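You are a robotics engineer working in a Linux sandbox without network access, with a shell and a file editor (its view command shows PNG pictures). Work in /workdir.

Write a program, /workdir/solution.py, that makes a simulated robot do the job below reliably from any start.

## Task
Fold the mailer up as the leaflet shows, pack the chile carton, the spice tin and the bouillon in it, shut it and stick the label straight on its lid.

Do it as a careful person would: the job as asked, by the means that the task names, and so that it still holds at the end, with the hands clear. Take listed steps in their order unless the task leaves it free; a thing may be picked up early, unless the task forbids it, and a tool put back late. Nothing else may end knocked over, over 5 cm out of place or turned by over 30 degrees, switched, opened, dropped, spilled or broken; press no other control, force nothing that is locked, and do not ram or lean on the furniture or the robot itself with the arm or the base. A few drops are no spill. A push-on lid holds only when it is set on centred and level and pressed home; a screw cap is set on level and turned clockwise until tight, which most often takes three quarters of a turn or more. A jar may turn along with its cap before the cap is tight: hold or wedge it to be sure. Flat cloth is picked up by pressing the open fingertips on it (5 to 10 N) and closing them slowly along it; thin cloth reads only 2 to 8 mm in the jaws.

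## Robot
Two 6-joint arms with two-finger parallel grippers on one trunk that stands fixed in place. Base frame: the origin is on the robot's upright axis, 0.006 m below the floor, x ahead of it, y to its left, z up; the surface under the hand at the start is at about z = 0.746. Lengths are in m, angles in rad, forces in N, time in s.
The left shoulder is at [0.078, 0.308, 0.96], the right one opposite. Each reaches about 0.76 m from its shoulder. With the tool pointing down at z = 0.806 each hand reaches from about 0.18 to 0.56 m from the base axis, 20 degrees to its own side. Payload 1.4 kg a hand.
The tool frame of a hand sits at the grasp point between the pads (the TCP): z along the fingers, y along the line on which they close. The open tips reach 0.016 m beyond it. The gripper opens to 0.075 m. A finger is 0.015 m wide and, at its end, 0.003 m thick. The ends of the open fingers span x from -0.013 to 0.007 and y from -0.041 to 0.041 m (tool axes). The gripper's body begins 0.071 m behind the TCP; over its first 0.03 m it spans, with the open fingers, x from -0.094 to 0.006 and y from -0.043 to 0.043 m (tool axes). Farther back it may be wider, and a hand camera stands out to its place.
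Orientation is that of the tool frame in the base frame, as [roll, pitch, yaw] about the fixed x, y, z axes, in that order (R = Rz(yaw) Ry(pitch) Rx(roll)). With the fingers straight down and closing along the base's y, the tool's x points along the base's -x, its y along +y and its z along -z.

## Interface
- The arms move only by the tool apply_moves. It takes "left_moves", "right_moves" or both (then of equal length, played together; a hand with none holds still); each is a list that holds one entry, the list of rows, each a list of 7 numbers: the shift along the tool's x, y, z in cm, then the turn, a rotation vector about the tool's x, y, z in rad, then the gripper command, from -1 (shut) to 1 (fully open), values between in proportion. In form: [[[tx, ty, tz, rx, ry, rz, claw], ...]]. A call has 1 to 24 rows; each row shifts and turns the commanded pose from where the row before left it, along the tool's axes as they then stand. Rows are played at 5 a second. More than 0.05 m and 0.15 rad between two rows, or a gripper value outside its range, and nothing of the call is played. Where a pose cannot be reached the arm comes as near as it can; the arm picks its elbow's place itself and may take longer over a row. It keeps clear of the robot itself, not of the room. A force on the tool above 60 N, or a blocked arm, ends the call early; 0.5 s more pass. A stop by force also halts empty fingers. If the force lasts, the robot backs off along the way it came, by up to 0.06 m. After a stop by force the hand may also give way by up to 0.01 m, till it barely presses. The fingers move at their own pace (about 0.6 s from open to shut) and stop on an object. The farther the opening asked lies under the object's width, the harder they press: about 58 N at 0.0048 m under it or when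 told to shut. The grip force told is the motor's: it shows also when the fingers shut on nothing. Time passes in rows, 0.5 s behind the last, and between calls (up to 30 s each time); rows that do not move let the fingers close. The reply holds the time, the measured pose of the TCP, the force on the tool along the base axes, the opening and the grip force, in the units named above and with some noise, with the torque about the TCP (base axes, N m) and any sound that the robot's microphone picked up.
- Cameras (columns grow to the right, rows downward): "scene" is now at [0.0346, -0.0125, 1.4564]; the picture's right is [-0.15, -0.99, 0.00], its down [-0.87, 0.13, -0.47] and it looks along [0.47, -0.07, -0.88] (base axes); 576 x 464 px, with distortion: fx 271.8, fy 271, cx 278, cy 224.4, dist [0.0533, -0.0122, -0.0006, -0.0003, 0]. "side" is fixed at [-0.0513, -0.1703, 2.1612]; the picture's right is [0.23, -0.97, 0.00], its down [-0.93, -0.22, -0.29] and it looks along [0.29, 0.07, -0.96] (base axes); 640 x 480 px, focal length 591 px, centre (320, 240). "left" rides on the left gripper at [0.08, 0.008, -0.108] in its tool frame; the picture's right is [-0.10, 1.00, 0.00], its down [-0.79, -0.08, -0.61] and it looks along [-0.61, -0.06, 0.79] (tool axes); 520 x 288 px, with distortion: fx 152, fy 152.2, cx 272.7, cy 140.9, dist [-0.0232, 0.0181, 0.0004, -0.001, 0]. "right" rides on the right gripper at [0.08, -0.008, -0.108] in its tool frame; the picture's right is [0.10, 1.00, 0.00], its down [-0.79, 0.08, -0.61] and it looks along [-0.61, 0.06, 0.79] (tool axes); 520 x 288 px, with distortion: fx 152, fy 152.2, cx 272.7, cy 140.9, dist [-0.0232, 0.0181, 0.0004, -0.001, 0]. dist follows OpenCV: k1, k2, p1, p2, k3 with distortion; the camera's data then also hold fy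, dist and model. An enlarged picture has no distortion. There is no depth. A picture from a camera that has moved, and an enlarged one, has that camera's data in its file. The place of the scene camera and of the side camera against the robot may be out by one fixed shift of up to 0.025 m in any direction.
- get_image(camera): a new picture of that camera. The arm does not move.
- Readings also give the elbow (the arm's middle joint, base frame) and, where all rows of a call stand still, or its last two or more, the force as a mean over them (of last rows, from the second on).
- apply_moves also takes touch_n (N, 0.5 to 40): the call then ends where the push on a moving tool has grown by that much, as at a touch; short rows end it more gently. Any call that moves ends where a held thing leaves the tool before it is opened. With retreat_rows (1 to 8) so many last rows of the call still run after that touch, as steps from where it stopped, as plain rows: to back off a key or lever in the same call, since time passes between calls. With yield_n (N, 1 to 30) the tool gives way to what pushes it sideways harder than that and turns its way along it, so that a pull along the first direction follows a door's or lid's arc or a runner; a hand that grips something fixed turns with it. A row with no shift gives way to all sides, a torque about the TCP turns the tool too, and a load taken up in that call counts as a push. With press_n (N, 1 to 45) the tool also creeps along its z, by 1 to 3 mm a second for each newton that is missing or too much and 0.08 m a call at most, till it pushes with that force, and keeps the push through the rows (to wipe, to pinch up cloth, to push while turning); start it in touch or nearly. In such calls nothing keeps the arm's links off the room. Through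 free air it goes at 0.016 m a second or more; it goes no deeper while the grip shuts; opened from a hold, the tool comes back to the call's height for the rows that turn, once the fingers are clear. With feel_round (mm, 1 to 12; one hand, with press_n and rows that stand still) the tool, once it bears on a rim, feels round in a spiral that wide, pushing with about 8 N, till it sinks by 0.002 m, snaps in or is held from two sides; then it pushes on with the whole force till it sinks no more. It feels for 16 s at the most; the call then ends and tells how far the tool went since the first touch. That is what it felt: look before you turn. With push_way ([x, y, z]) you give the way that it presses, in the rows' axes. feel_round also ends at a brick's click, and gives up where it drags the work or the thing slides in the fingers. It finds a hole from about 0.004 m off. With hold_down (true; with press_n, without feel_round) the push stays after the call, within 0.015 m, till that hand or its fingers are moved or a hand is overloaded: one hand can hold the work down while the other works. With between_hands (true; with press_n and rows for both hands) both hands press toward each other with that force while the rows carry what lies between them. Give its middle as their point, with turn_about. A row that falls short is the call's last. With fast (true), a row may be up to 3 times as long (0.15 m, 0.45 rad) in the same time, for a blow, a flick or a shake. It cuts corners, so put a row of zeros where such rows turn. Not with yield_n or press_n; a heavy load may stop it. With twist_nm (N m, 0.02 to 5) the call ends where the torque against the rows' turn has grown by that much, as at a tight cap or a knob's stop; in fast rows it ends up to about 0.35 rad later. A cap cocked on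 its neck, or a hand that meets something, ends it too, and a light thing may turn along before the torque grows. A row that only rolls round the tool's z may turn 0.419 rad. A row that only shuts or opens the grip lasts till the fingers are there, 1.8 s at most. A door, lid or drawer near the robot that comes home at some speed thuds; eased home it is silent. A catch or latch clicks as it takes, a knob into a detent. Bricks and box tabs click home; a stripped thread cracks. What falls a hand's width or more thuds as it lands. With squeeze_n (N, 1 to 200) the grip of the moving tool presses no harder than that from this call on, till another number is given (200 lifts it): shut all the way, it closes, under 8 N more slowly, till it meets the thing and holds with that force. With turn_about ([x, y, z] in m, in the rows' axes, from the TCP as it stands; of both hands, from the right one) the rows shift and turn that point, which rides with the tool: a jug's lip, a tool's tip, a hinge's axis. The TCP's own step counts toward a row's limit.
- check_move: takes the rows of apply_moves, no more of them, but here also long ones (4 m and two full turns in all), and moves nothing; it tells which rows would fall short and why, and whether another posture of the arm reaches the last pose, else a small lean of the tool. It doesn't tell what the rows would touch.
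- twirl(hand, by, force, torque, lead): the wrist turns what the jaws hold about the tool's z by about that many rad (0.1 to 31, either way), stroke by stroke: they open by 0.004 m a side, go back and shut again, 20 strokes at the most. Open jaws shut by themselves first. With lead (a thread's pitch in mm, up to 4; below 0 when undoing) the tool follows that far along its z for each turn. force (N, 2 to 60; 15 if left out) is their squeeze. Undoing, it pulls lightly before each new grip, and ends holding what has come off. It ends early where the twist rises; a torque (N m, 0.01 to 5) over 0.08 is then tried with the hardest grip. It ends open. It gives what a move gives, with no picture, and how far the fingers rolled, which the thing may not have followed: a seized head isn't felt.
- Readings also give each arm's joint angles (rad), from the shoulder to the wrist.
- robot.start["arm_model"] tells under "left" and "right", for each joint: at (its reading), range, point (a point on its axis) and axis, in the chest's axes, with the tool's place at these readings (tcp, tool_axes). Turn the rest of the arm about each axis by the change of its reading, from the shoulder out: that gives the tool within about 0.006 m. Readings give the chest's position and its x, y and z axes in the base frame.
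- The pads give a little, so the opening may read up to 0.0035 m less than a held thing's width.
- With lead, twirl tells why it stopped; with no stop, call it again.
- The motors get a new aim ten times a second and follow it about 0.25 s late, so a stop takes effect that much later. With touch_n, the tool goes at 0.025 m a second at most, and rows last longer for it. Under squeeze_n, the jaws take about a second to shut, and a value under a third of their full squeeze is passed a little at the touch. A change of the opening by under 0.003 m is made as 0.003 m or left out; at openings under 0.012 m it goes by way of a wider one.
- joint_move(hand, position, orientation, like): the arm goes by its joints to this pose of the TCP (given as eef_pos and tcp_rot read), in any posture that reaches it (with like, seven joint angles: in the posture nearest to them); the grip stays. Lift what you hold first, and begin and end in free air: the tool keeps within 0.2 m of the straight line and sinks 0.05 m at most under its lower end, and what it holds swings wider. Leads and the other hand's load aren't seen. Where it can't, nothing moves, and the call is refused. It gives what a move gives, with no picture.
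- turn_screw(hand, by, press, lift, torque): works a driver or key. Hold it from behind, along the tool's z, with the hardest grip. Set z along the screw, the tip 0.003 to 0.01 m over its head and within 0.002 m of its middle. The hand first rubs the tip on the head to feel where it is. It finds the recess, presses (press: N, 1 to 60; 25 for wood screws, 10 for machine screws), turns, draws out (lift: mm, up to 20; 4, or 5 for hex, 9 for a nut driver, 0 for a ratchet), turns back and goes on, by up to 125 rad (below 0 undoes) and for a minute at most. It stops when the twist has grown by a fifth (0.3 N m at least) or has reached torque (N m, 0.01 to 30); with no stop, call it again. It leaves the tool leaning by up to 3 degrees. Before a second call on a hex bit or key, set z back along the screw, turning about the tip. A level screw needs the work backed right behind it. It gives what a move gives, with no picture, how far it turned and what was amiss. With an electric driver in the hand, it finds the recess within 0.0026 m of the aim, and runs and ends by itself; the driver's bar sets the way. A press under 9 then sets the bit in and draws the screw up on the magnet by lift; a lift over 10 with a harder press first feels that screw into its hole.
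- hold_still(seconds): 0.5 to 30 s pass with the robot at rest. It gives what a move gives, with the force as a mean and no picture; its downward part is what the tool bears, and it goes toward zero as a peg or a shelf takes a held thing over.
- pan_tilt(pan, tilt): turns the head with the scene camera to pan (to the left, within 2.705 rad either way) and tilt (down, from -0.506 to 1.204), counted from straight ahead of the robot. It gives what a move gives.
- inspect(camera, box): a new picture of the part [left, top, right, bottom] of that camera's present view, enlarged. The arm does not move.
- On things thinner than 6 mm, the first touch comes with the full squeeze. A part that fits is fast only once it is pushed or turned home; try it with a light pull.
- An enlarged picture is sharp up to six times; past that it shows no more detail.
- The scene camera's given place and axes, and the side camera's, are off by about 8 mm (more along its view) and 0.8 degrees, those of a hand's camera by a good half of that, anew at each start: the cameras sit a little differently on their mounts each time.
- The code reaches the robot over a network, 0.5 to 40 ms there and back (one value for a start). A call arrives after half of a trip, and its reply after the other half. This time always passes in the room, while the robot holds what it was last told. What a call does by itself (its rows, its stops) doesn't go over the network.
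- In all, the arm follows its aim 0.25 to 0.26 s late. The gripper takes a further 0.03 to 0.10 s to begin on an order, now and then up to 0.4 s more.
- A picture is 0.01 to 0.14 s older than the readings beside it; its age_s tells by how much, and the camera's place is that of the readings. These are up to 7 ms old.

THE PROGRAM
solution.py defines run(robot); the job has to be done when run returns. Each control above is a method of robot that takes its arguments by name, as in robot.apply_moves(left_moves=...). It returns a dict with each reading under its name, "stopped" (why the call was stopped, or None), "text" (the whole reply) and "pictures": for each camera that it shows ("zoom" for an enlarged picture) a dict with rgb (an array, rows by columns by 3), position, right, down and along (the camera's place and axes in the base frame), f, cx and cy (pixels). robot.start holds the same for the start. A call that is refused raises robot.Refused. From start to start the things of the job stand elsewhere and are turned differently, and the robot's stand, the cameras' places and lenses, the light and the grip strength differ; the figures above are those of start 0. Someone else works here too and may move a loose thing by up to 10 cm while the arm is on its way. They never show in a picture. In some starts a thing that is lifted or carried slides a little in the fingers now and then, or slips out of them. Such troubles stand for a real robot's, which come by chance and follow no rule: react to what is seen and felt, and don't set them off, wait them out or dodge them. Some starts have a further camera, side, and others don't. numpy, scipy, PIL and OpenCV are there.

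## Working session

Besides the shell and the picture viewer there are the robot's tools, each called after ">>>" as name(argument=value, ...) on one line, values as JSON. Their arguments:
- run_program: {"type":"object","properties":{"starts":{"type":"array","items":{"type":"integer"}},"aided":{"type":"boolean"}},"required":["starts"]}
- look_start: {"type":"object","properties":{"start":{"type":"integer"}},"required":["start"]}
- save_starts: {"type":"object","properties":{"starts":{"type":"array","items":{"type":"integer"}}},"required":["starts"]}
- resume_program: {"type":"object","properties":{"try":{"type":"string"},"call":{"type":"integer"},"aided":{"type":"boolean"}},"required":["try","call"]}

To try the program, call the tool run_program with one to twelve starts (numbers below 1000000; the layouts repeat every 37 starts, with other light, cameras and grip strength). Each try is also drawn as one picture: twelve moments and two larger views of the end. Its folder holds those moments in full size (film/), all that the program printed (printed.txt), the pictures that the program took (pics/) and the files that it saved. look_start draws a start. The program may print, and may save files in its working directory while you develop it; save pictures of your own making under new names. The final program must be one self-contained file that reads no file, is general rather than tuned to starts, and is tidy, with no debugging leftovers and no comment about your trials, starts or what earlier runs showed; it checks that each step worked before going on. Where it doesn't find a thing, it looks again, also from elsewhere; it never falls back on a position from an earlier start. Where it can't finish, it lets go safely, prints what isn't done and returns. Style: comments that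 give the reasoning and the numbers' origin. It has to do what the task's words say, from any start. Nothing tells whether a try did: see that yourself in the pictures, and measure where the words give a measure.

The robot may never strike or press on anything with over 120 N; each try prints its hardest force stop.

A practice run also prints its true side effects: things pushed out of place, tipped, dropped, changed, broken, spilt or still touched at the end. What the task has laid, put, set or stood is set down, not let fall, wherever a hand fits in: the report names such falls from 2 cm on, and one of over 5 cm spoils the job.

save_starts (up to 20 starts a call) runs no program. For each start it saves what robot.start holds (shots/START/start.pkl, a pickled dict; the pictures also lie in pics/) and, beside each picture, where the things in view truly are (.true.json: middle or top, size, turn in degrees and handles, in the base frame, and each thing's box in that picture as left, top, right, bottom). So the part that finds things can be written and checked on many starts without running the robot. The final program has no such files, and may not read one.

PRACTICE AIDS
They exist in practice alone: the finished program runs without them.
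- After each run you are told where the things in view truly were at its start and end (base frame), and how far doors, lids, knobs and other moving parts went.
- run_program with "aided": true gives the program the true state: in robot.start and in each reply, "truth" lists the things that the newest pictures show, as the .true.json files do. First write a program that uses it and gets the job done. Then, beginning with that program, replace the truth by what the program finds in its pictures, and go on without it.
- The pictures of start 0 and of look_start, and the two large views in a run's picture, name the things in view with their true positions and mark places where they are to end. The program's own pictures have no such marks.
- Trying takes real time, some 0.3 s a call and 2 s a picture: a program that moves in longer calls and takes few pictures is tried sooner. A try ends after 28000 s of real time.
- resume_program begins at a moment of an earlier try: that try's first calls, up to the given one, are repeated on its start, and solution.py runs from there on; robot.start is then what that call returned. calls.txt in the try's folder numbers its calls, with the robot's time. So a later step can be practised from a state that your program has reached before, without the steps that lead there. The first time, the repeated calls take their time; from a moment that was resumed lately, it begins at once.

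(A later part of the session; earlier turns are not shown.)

```bash
cd /workdir && wc -l src/*.py
```

```text
   132 src/10_kin.py
   239 src/15_arm.py
   142 src/20_see.py
   126 src/25_blank.py
    91 src/30_mailer.py
   181 src/35_plan.py
   186 src/40_eyes.py
   187 src/45_move.py
   199 src/47_job.py
    85 src/48_slide.py
   177 src/49_packs.py
   114 src/49_place.py
   410 src/50_fold.py
   142 src/60_lid.py
   115 src/65_label.py
    17 src/70_run.py
  2543 total
```

```bash
cd /workdir && cat src/50_fold.py
```

```text
# ------------------------------------------------------- folding up the tray

# A crease springs back to about 0.58 of the angle at which it was held for some seconds. So each is folded to
# about 150 degrees to rest at 90. The steps below give mm and degrees in the mailer's frame, and forces in N.

class Fold(Manoeuvre):
    """A manoeuvre that is to leave some creases at these angles; the first of them at no less than `least`."""

    def __init__(self, arm, make, touch, leaves, least, play=Job.move, **free):
        super().__init__(arm, make, touch, **free)
        self.leaves, self.least, self.play, self.crease = leaves, least, play, next(iter(leaves))
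        self.tries = 0
        self.secure = lambda: True      # what else has to hold


def swaying(**leans):
    """Settings for a hand's lean at the start of a manoeuvre and at its end."""
    return leans | {"last_" + name: value for name, value in leans.items()}


def swayed(arm, leans, share):
    share = np.clip(share, 0, 1)
    return leaning(arm, *((1 - share) * leans[name] + share * leans["last_" + name] for name in ("out", "back", "spin")))


def moved(steps, shift):
    return [Step(shifted(step.pose, shift), step.push, step.opening, step.rows, step.folds) for step in steps]


def pressing(x, y, force):
    """A way to hold the mailer: pressed on the table, where that is clear of the other hand's steps."""
    def hold(job, arm, beside):
        def make(x, y, out, back, spin):
            above, near, on = (job.mailer.hand((x, y, z), leaning(arm, out, back, spin)) for z in (30, 10, 3))
            return [Step(above, opening=0), Step(near, rows=2), Step(on, rows=3), Step(on, counter - force * EZ)]

        # The table's friction alone takes only about 9 N, so the hold also pulls against half of the other hand's push.
        pushes = np.array([NO_PUSH] + [step.push for step in beside if step.push is not None])
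        counter = (pushes.max(0) + pushes.min(0)) * (-0.5, -0.5, 0)
        *steps, last = job.steps_for(Manoeuvre(arm, make, x=x, y=y, out=(30, 0, 42), back=(15, -15, 35), spin=(0, -90, 130)), beside)
        job.reach(arm, steps[0])
        job.move(arm, steps[1:], rest=0)
        if arm.pose[2, 3] > arm.goal[2, 3] + 0.012:
            raise Trouble("something is in the holding hand's way")
        # The robot calls a press that needs too great a lead "blocked" and lets off: then press less.
        for less in (0, 5, 10):
            if not job.hands.move({arm: Step(last.pose, last.push + less * EZ, rows=4)}):
                break

    return hold


def fold_in_turn(job, hold, *folds):
    """Make some folds with one hand while the other holds the mailer."""
    mailer, arm = job.mailer, folds[0].arm

    def left_to_do():
        return [fold for fold in folds if mailer.angles[fold.crease] < fold.least or not fold.secure()]

    def attempt():
        making_room(job)
        todo, before, steps = left_to_do(), dict(mailer.angles), []
        for fold in todo:
            steps += job.steps_for(fold)
            mailer.angles |= fold.leaves
        mailer.angles = before
        job.steadying = job.other(arm)
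        hold(job, job.steadying, steps)
        job.look_if_still()
        for fold in todo:
            first, *steps = job.steps_for(fold)
            job.reach(arm, first)
            fold.tries += 1
            fold.play(job, arm, steps)
            mailer.angles |= fold.leaves
            job.park(arm)
            if fold is not todo[-1]:
                job.look(fold.leaves)
            if fold in left_to_do():
                break

    insist(job, "fold the " + " and the ".join(fold.crease for fold in folds), lambda: not left_to_do(), attempt,
           [name for fold in folds for name in fold.leaves], tries=5 + len(folds))


def prise(job, arm, edge, lift, tries):
    """The tip is blunt and cannot wedge under flat card. So it lifts the edge by friction, by `lift` mm, and eases off:
    the crease's own friction then keeps the edge a good mm off the table, which is enough for the tip.
    Tells how far the table and the edge were felt to be from where they were expected."""
    def go(*steps, rest=0):
        job.move(arm, moved(steps, felt), rest=rest)
        return (arm.pose - arm.goal)[:3, 3]

    felt, inward, rise = np.zeros(3), job.mailer.way(edge.inward), -1
    felt += (go(edge.step(-3 - tries, 8), edge.step(-2 - tries, -2, (0, -1)), rest=2) - 2 * MM) * EZ
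    felt += np.clip(go(edge.step(0, rise, (3.5, 0)), rest=2) @ inward - MM, -4 * MM, 0) * inward
    top = arm.pose[2, 3] + lift * MM
    while rise < lift + 8 and (short := (top - arm.pose[2, 3]) / MM) > 0.5:      # the joints stick, so go by the readings
        rise += max(short, 1.2)
        go(edge.step(0, rise, (3.5, 0), rows=2))
    go(edge.step(0, rise, rows=8), edge.step(-4.5, rise, rows=4), edge.step(-3.5, -2, (0, -1)), edge.step(0, -2, (5, -1)))
    return felt


def front_wall_lift(job, arm):
    def edge_at(x):
        return Edge(job.mailer, (arm.sign * x, -129.4), EY, arm.sign * EX, fork=38, ramp=9)

    def make(x, ramp, lean):
        def behind(angle, force=5.8, radius=None):
            # As the wall rises the tip also draws toward the crease, and so works its way under.
            run, rise = polar(radius or np.interp(angle, (0, 10, 60), (62, 61, 50)), angle)
            return edge_at(x).step(63 - run, rise, polar(force, np.interp(angle, (0, 25, 60, 150), (-5, 32, 25, -60))),
                                   np.interp(angle, (60, 100), (ramp, 10)), np.interp(angle, (25, 100), (0, lean)),
                                   folds={"front wall": angle})

        now = job.mailer.angles["front wall"]
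        first = edge_at(x).step(-6, 30) if now < 5 else moved([behind(max(now - 20, 0), 0, 75)], 0.02 * EZ)[0]
        pushes = [behind(angle) for angle in (0, 10, 25, 40, 55, 70, 90, 110, 128) if angle > now - 25]
        # Past 145 degrees the ears would buckle.
        return [first, *pushes, *behind(144).held(15), behind(115, 3), behind(90, 0), behind(57, 0)]

    def play(job, arm, steps):
        if job.mailer.angles["front wall"] < 5:
            steps = moved(steps, prise(job, arm, edge_at(fold.settings["x"]), (3.4, 2.7, 2)[fold.tries % 3], fold.tries))
            job.push_along({arm: steps[:4]}, arm)
            del steps[:4]
        job.move(arm, steps)

    fold = Fold(arm, make, {"front wall": 40}, {"front wall": 83, "left front ear": -5, "right front ear": -5}, 76, play,
                x=(26, 24, 40), ramp=(22, 12, 24), lean=(25, 0, 35))
    return fold


def by_front_wall(job, arm, beside):
    """A way to hold the mailer once its front wall is up; this also sets that wall upright."""
    def make(x, lean):
        above, on = (on_front_wall(job.mailer, arm, x, lean, radius) for radius in (85, 36))
        return [Step(above, opening=0.03), Step(on), Step(on_front_wall(job.mailer, arm, x, lean, 36, 90), -15 * EZ, 0.003)]

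    above, on, down = job.steps_for(Manoeuvre(arm, make, {"front wall": 50, "lid": 0}, x=(25, 0, 65), lean=(20, 0, 38)), beside)
    job.reach(arm, above)
    job.move(arm, [on], rest=0)
    job.grip(arm, 35)
    job.move(arm, [Step(shifted(down.pose, (arm.pose - on.pose)[:3, 3]), down.push, rows=3)])
    job.mailer.angles["front wall"] = 90


TIPPED = frame(pos=0.2 * EX) @ frame(turn(EY, 13 * DEG)) @ frame(pos=-0.2 * EX)       # about the right edge


def blank_tipping(job, place):
    """Lift the blank's left side by its front wall, draw it to a place and set it down."""
    mailer = job.mailer

    def make(x, lean):
        def at(pose, **more):
            return on_front_wall(Mailer(pose, mailer.angles), job.right, x, lean, **more)

        return [Step(at(mailer.pose, radius=85), opening=0.04), Step(at(mailer.pose), rows=3),
                Step(at(mailer.pose @ TIPPED), opening=0, rows=5), Step(at(place @ TIPPED)),
                Step(at(place, angle=80), rows=6), Step(at(place, angle=80), opening=0.04, rows=3), Step(at(place, radius=85, angle=80))]

    return Manoeuvre(job.right, make, {"front wall": 40}, x=(30, 25, 60), lean=(15, 0, 35))


def on_lower_finger(mailer, y, ahead, back=14, load=0, out=0, slope=0):
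    """The open left hand with the lid on its lower finger, at some angle of the back wall. That finger's inner face is level:
    the loose blank would slide off a finger's back."""
    folds = {"back wall": back, "lid": 10 * load}
    lid = mailer.folded(folds)["lid"]
    at = carry(lid, np.array([-70 - ahead / 4, y, -2]) * MM) / MM - (*polar(out, ahead), 0)
    rot = pointing((*polar(1, ahead), -slope), (0, -1, (14 - back) / 200 + slope * (0.3 + np.sin(ahead * DEG))))
    return Step(mailer.hand(at, rot, (6, 37, 0)), mailer.way(2.5 * load * lid[:3, 2]), 0.074, 2, folds if load else None)


def start_back_wall(job):
    """The back wall has no free edge, so it is raised by the lid. To let a left finger in under that, past the weak
    crease of the wing, the right hand tips the blank up; then it changes over to holding the floor."""
    def lifting(y, ahead):
        return [on_lower_finger(mailer, y, ahead, *at) for at in ((14,), (25, 0.7), (38, 1), (52, 1), (64, 1), (64, 1), (48, 0.5), (24,), (20, 0, 100))]

    mailer, left, right = job.mailer, job.left, job.right
    making_room(job)
    tipping = job.steps_for(blank_tipping(job, job.work_place))
    job.reach(right, tipping[0])
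    job.look_if_still()
    job.move(right, tipping[1:2])
    job.grip(right, 30)
    job.steadying, lag = right, right.pose - right.goal
    job.move(right, tipping[2:4])
    mailer.pose = flat = shifted(job.work_place, (right.pose - right.goal - lag)[:3, 3] * (1, 1, 0))
    lift = Manoeuvre(left, lifting, {"left lid wing": 90, "lid": 90}, y=(220, 200, 225), ahead=(10, 0, 40))
    level, *later = job.steps_for(lift)
    # The hand goes in sloping, which keeps its camera over the raised side of the blank.
    near, under = (on_lower_finger(mailer, **lift.settings, back=back, out=out, slope=0.55) for back, out in ((17, 100), (8, 12)))
    try:
        mailer.pose = flat @ TIPPED
        job.reach(left, near)
    finally:
        mailer.pose = flat
    job.move(left, [under], rest=0)
    job.move_both({right: tipping[4:], left: [level] * 3})
    right.holding, mailer.angles["back wall"] = False, 14
    pressing((0, -40, 50), (10, -15, 30), 22)(job, right, later)
    job.look()
    job.move(left, lift.steps())
    mailer.angles["back wall"] = 27


def under_lid(mailer, back, ahead, down, load=1.0, out=0):
    """The left fingers under the lid, with the back wall at some angle. They are level, so as to spare the wing's weak crease."""
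    folds = {"back wall": back, "lid": load * np.interp(back, (0, 31, 70, 125), (0, 10, 10, 4)), "left lid wing": 25 * load * (back < 60)}
    lid = mailer.folded(folds)["lid"]
    x, depth = np.interp(back, (12, 25, 50), (-108, -80, -70)), np.interp(back, (12, 50), (10, 5))
    y = np.interp(back, (70, 125), (205, 135))      # at last by its crease, or it would bend down on the front wall
    at = carry(lid, np.array([x, y, -depth]) * MM) / MM
    push = mailer.way(350 / (y - 66.5) * load * min(1, back / 31) * lid[:3, 2])
    rot = pointing((*polar(1, ahead), -np.interp(back, (12, 25, 40, 80, 125), (0.3, 0.05, 0, 0.1, down))), -EY)
    return Step(mailer.hand(at - (*polar(out, ahead), 0), rot), push, 0, folds=folds)


def back_wall_push(job):
    def make(ahead, last_ahead, down):
        def at(back, **more):
            return under_lid(job.mailer, back, np.interp(back, (50, 110), (ahead, last_ahead)), down, **more)

        now = job.mailer.angles["back wall"]
        steps = moved([at(now - 7, load=0, out=out) for out in (100, 0)], 0)
        steps += [at(back, load=min((back - now) / 35, 1)) for back in (55, 70, 85, 100, 115, 130) if back > now]
        return steps + at(148).held(15) + [at(120, load=0.7), at(105, load=0.4), at(90, load=0.2), at(73, load=0), at(73, load=0, out=100)]

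    return Fold(job.left, make, {"left lid wing": 120, "lid": 40}, {"back wall": 83, "lid": 0, "left back ear": -5, "right back ear": -5},
                76, ahead=(10, 0, 35), last_ahead=(-10, -25, 15), down=(0.5, 0.2, 0.9))


def ear_push(job, arm, end):
    """Push an ear round with the shut fingers; `end` is -1 at the front wall and 1 at the back wall.
    The push is low and far out: higher up it would tip the wall, till the ear's corner locked on the card below."""
    mailer, name = job.mailer, f"{arm.side} {'front' if end < 0 else 'back'} ear"

    def make(**leans):
        def behind(angle, force=0.0, up=0):
            ear = mailer.folded({name: angle})[name]
            at = carry(ear, np.array([arm.sign * 151, end * 88, -6]) * MM) / MM
            return Step(mailer.hand(at + up * EZ, swayed(arm, leans, angle / 155)), mailer.way(force * ear[:3, 2]), 0,
                        folds={name: max(angle, now)})

        now = mailer.angles[name]
        *pushes, last = (behind(angle, 1.4) for angle in np.linspace(now, 157, 7))
        return [behind(now - 25, up=55), behind(now - 25), *pushes, *last.held(4), behind(118), behind(76), behind(76, up=55)]

    return Fold(arm, make, {f"{arm.side} front ear": 60, f"{arm.side} back ear": 60, name: 3}, {name: 90}, 72,
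                **swaying(out=(20, 0, 55), back=(10, -25, 35), spin=(0, -90, 130)))


def back_wall_nudge(job, arm):
    """Folding the ears has drawn the back wall outward, which lifts them too high for the side walls to close over
    them. A folded crease stays where it is put within some degrees, so a nudge at the top sets it upright again."""
    mailer = job.mailer

    def make(x, out, back, spin):
        def behind(angle, load=0, up=0):
            folds = {"back wall": max(angle, now), "lid": 14 * load, "tuck flap": 4 * load}
            at = carry(mailer.folded(folds | {"back wall": angle})["tuck flap"], np.array([arm.sign * x, 298, -6]) * MM) / MM
            return Step(mailer.hand(at + up * EZ, leaning(arm, out, back, spin)), mailer.way(-0.55 * load * EY), 0, 2, folds)

        now = mailer.angles["back wall"]
        clear = min(now, 85) - 5
        return [behind(clear, up=35), behind(clear), *behind(93 + 3 * fold.tries, 1).held(1), behind(clear), behind(clear, up=35)]

    def play(job, arm, steps):
        job.move(arm, steps)
        fold.least -= 3     # what a nudge cannot give has to do

    fold = Fold(arm, make, {"tuck flap": 35}, {"back wall": 87}, 86, play, x=(72, 40, 74), out=(40, 0, 70), back=(10, -15, 40), spin=(0, -90, 130))
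    return fold


def side_folds(arm, outer, rolled):
    return {arm.side + " outer wall": outer, arm.side + " wall top": rolled / 2, arm.side + " inner wall": rolled / 2}


def on_inner_wall(outer, rolled, along):
    """Where (mm out and up) a point on the inner wall's back is, so far from its crease, and the wall's heading."""
    heading = outer + rolled
    return (103.3, 0) + np.sum([polar(63, outer), polar(6.9, outer + rolled / 2), polar(along, heading),
                                polar(2.5, heading - 90)], axis=0), heading


def side_lift(job, arm):
    """Raise a side's outer wall, with the inner wall as its handle."""
    def edge_at(y):
        return Edge(job.mailer, (arm.sign * 234.7, y), -arm.sign * EX, -EY)

    def make(y, lean):
        def under(outer, load=1.0, up=0):
            rolled = 0.8 * load * min(outer, 36)
            (x, z), heading = on_inner_wall(outer, rolled, 45)
            return edge.step(234.7 - x, max(z - np.interp(heading, (10, 45), (12, 0)), 3) + up,
                             polar(2.2 * load * min(outer / 31, 1), 90 - heading), np.clip(105 - heading, 10, 45),
                             np.interp(outer, (0, 60), (0, lean)), 1, side_folds(arm, outer, rolled))

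        edge = edge_at(y)
        return [edge.step(-6, 30), edge.step(0, -1, (3, -0.5)), edge.step(3, 5, (2, 1), 25), *map(under, (12, 25, 40, 58, 75)),
                *under(90).held(3), under(72, 0.6), under(54, 0.2), under(54, 0.2, 45)]

    def play(job, arm, steps):
        job.move(arm, moved(steps, prise(job, arm, edge_at(fold.settings["y"]), 4.5, fold.tries)))

    fold = Fold(arm, make, {arm.side + " inner wall": 60}, side_folds(arm, 54, 8), 30, play, y=(-3, -10, 10), lean=(18, 0, 35))
    return fold


def side_roll(job, arm):
    """Roll an inner wall over the ears with the inner finger; the outer one comes down behind the outer wall."""
    mailer = job.mailer

    def make(y, back):
        def finger(x, z, out, opening, which):
            rot = leaning(arm, out, back)
            return mailer.hand((arm.sign * x, y, z), rot, (0, np.sign(rot[0, 1]) * arm.sign * which * opening / 2, 0))

        def over(outer, rolled, load=1.0, off=0):
            (x, z), heading = on_inner_wall(outer, rolled, np.interp(rolled, (110, 156), (46, 56)))
            x, z = np.add((x, z), polar(off, heading - 90))
            opening = min(np.interp(heading, (100, 150), (30, 72)), np.interp(heading, (180, 215), (122 if fresh else 107, 107)) - x * (heading > 140))
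            # At last the outer finger takes the sideways part of the push.
            sideways, upward = polar(load * np.interp(rolled, (0, 40, 180), (0, 2.5, 3.5)), heading + 90)
            return Step(finger(x, z, np.interp(heading, (100, 180, 240), (30, 15, 3)), opening, -1),
                        mailer.way((arm.sign * min(sideways, 0), 0, upward)), opening * MM, 2, side_folds(arm, outer, rolled))

        def behind(outer):
            x, z = np.add((103.3, 0), polar(54, outer - 3))
            return Step(finger(x, z, 42, 56, 1), NO_PUSH, 0.056, 2, side_folds(arm, outer, rolled))

        outer, top, inner = (mailer.angles[name] for name in side_folds(arm, 0, 0))
        rolled = top + inner
        fresh = rolled < 45
        if fresh:
            steps = [over(outer, rolled, 0, 20), over(outer, rolled, 0, 3), over((outer + 90) / 2, rolled + 15, 0.7)]
        else:       # it has sprung open again, and would now run into the ears if the outer wall were not set up first
            steps = [behind(angle) for angle in np.linspace(outer - 12, 92, 4)]
        steps += [over(90, angle) for angle in np.linspace(max(rolled, 30), 156, 8)]
        return steps + [Step(finger(100, z, 0, 0, 0), -force * EZ, 0.03, 3, side_folds(arm, 90, 180)) for z, force in ((12, 0), (12, 24), (90, 0))]

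    # Unless the tabs are in their slots, the outer wall springs back to about 50 degrees.
    touch = dict.fromkeys([*side_folds(arm, 0, 0), arm.side + " front ear", arm.side + " back ear"], 80)
    fold, clicks = Fold(arm, make, touch, side_folds(arm, 90, 180), 80, y=(-5, -30, 10), back=(15, 0, 30)), job.hands.clicks + 2
    fold.play = lambda job, arm, steps: roll_and_lock(job, arm, steps, clicks)
    fold.secure = lambda: job.hands.clicks >= clicks or fold.tries >= 3
    return fold


def roll_and_lock(job, arm, steps, clicks):
    """`clicks` is how many will have been heard once both tabs are home."""
    def squeeze(step, force):
        if job.hands.move({arm: step}, rest=5, squeeze_n=force):     # the robot may take the layers' snapping together for a loss
            job.hands.move({arm: step}, rest=5)

    *rolling, low, pressed, high = steps
    arm.holding = True
    job.move(arm, rolling[:-4], rest=0)
    job.move(arm, rolling[-4:], rest=0, touch_n=35)
    if arm.pose[2, 3] > arm.goal[2, 3] + 0.03:
        raise Trouble("the inner wall has caught on an ear")
    # The tabs jam on the floor 20 mm short of their slots. Pulling up and rocking the hand lifts them along.
    for out in (6, -4, 9, -6, 12, -6, 12):
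        squeeze(Step(frame(turn(job.mailer.way(EY), arm.sign * out * DEG) @ low.pose[:3, :3], low.pose[:3, 3]), 11 * EZ, 0, 3), 200)
        if arm.width < 0.0112:      # three layers of card
            # The inner wall gets the most of a downward push just as the loosening grip begins to slip.
            for force in (200, 30, 22, 16, 12, 9):
                if job.hands.clicks < clicks:
                    squeeze(Step(pressed.pose, pressed.push, rows=3), force)
            break
    job.move(arm, [Step(low.pose, NO_PUSH, rows=5), *(Step(step.pose, opening=arm.width + 0.02, rows=3) for step in (low, high))])
    arm.holding = False


def front_wall(job):
    making_room(job)
    arm = job.left if job.mailer.pose[1, 3] > 0.02 else job.right
    # The hold is in line with the push, or that would turn the blank.
    fold_in_turn(job, pressing((arm.sign * 20, *sorted((0, arm.sign * 30))), (10, -10, 28), 28), front_wall_lift(job, arm))


def back_wall(job):
    insist(job, "lift the back wall", lambda: job.mailer.angles["back wall"] > 22, lambda: start_back_wall(job), ["back wall", "left lid wing"])
    fold_in_turn(job, pressing((138, 125, 160), (0, -30, 30), 30), back_wall_push(job))


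ON_FLOOR = pressing((0, -60, 60), (0, -35, 35), 20)


def ears(job):
    for arm in (job.right, job.left):
        fold_in_turn(job, ON_FLOOR, *(ear_push(job, arm, end) for end in (-1, 1)))


def sides(job):
    for arm in (job.right, job.left):
        fold_in_turn(job, ON_FLOOR, side_lift(job, arm))
        fold_in_turn(job, by_front_wall, back_wall_nudge(job, arm), side_roll(job, arm))
        locked = side_folds(arm, 90, 180) | {f"{arm.side} {end} ear": 90 for end in ("front", "back")}
        job.mailer.angles |= locked
        job.covered |= set(locked)
    job.mailer.angles |= {"front wall": 90, "back wall": 90}
    job.covered |= {"front wall", "back wall"}
```

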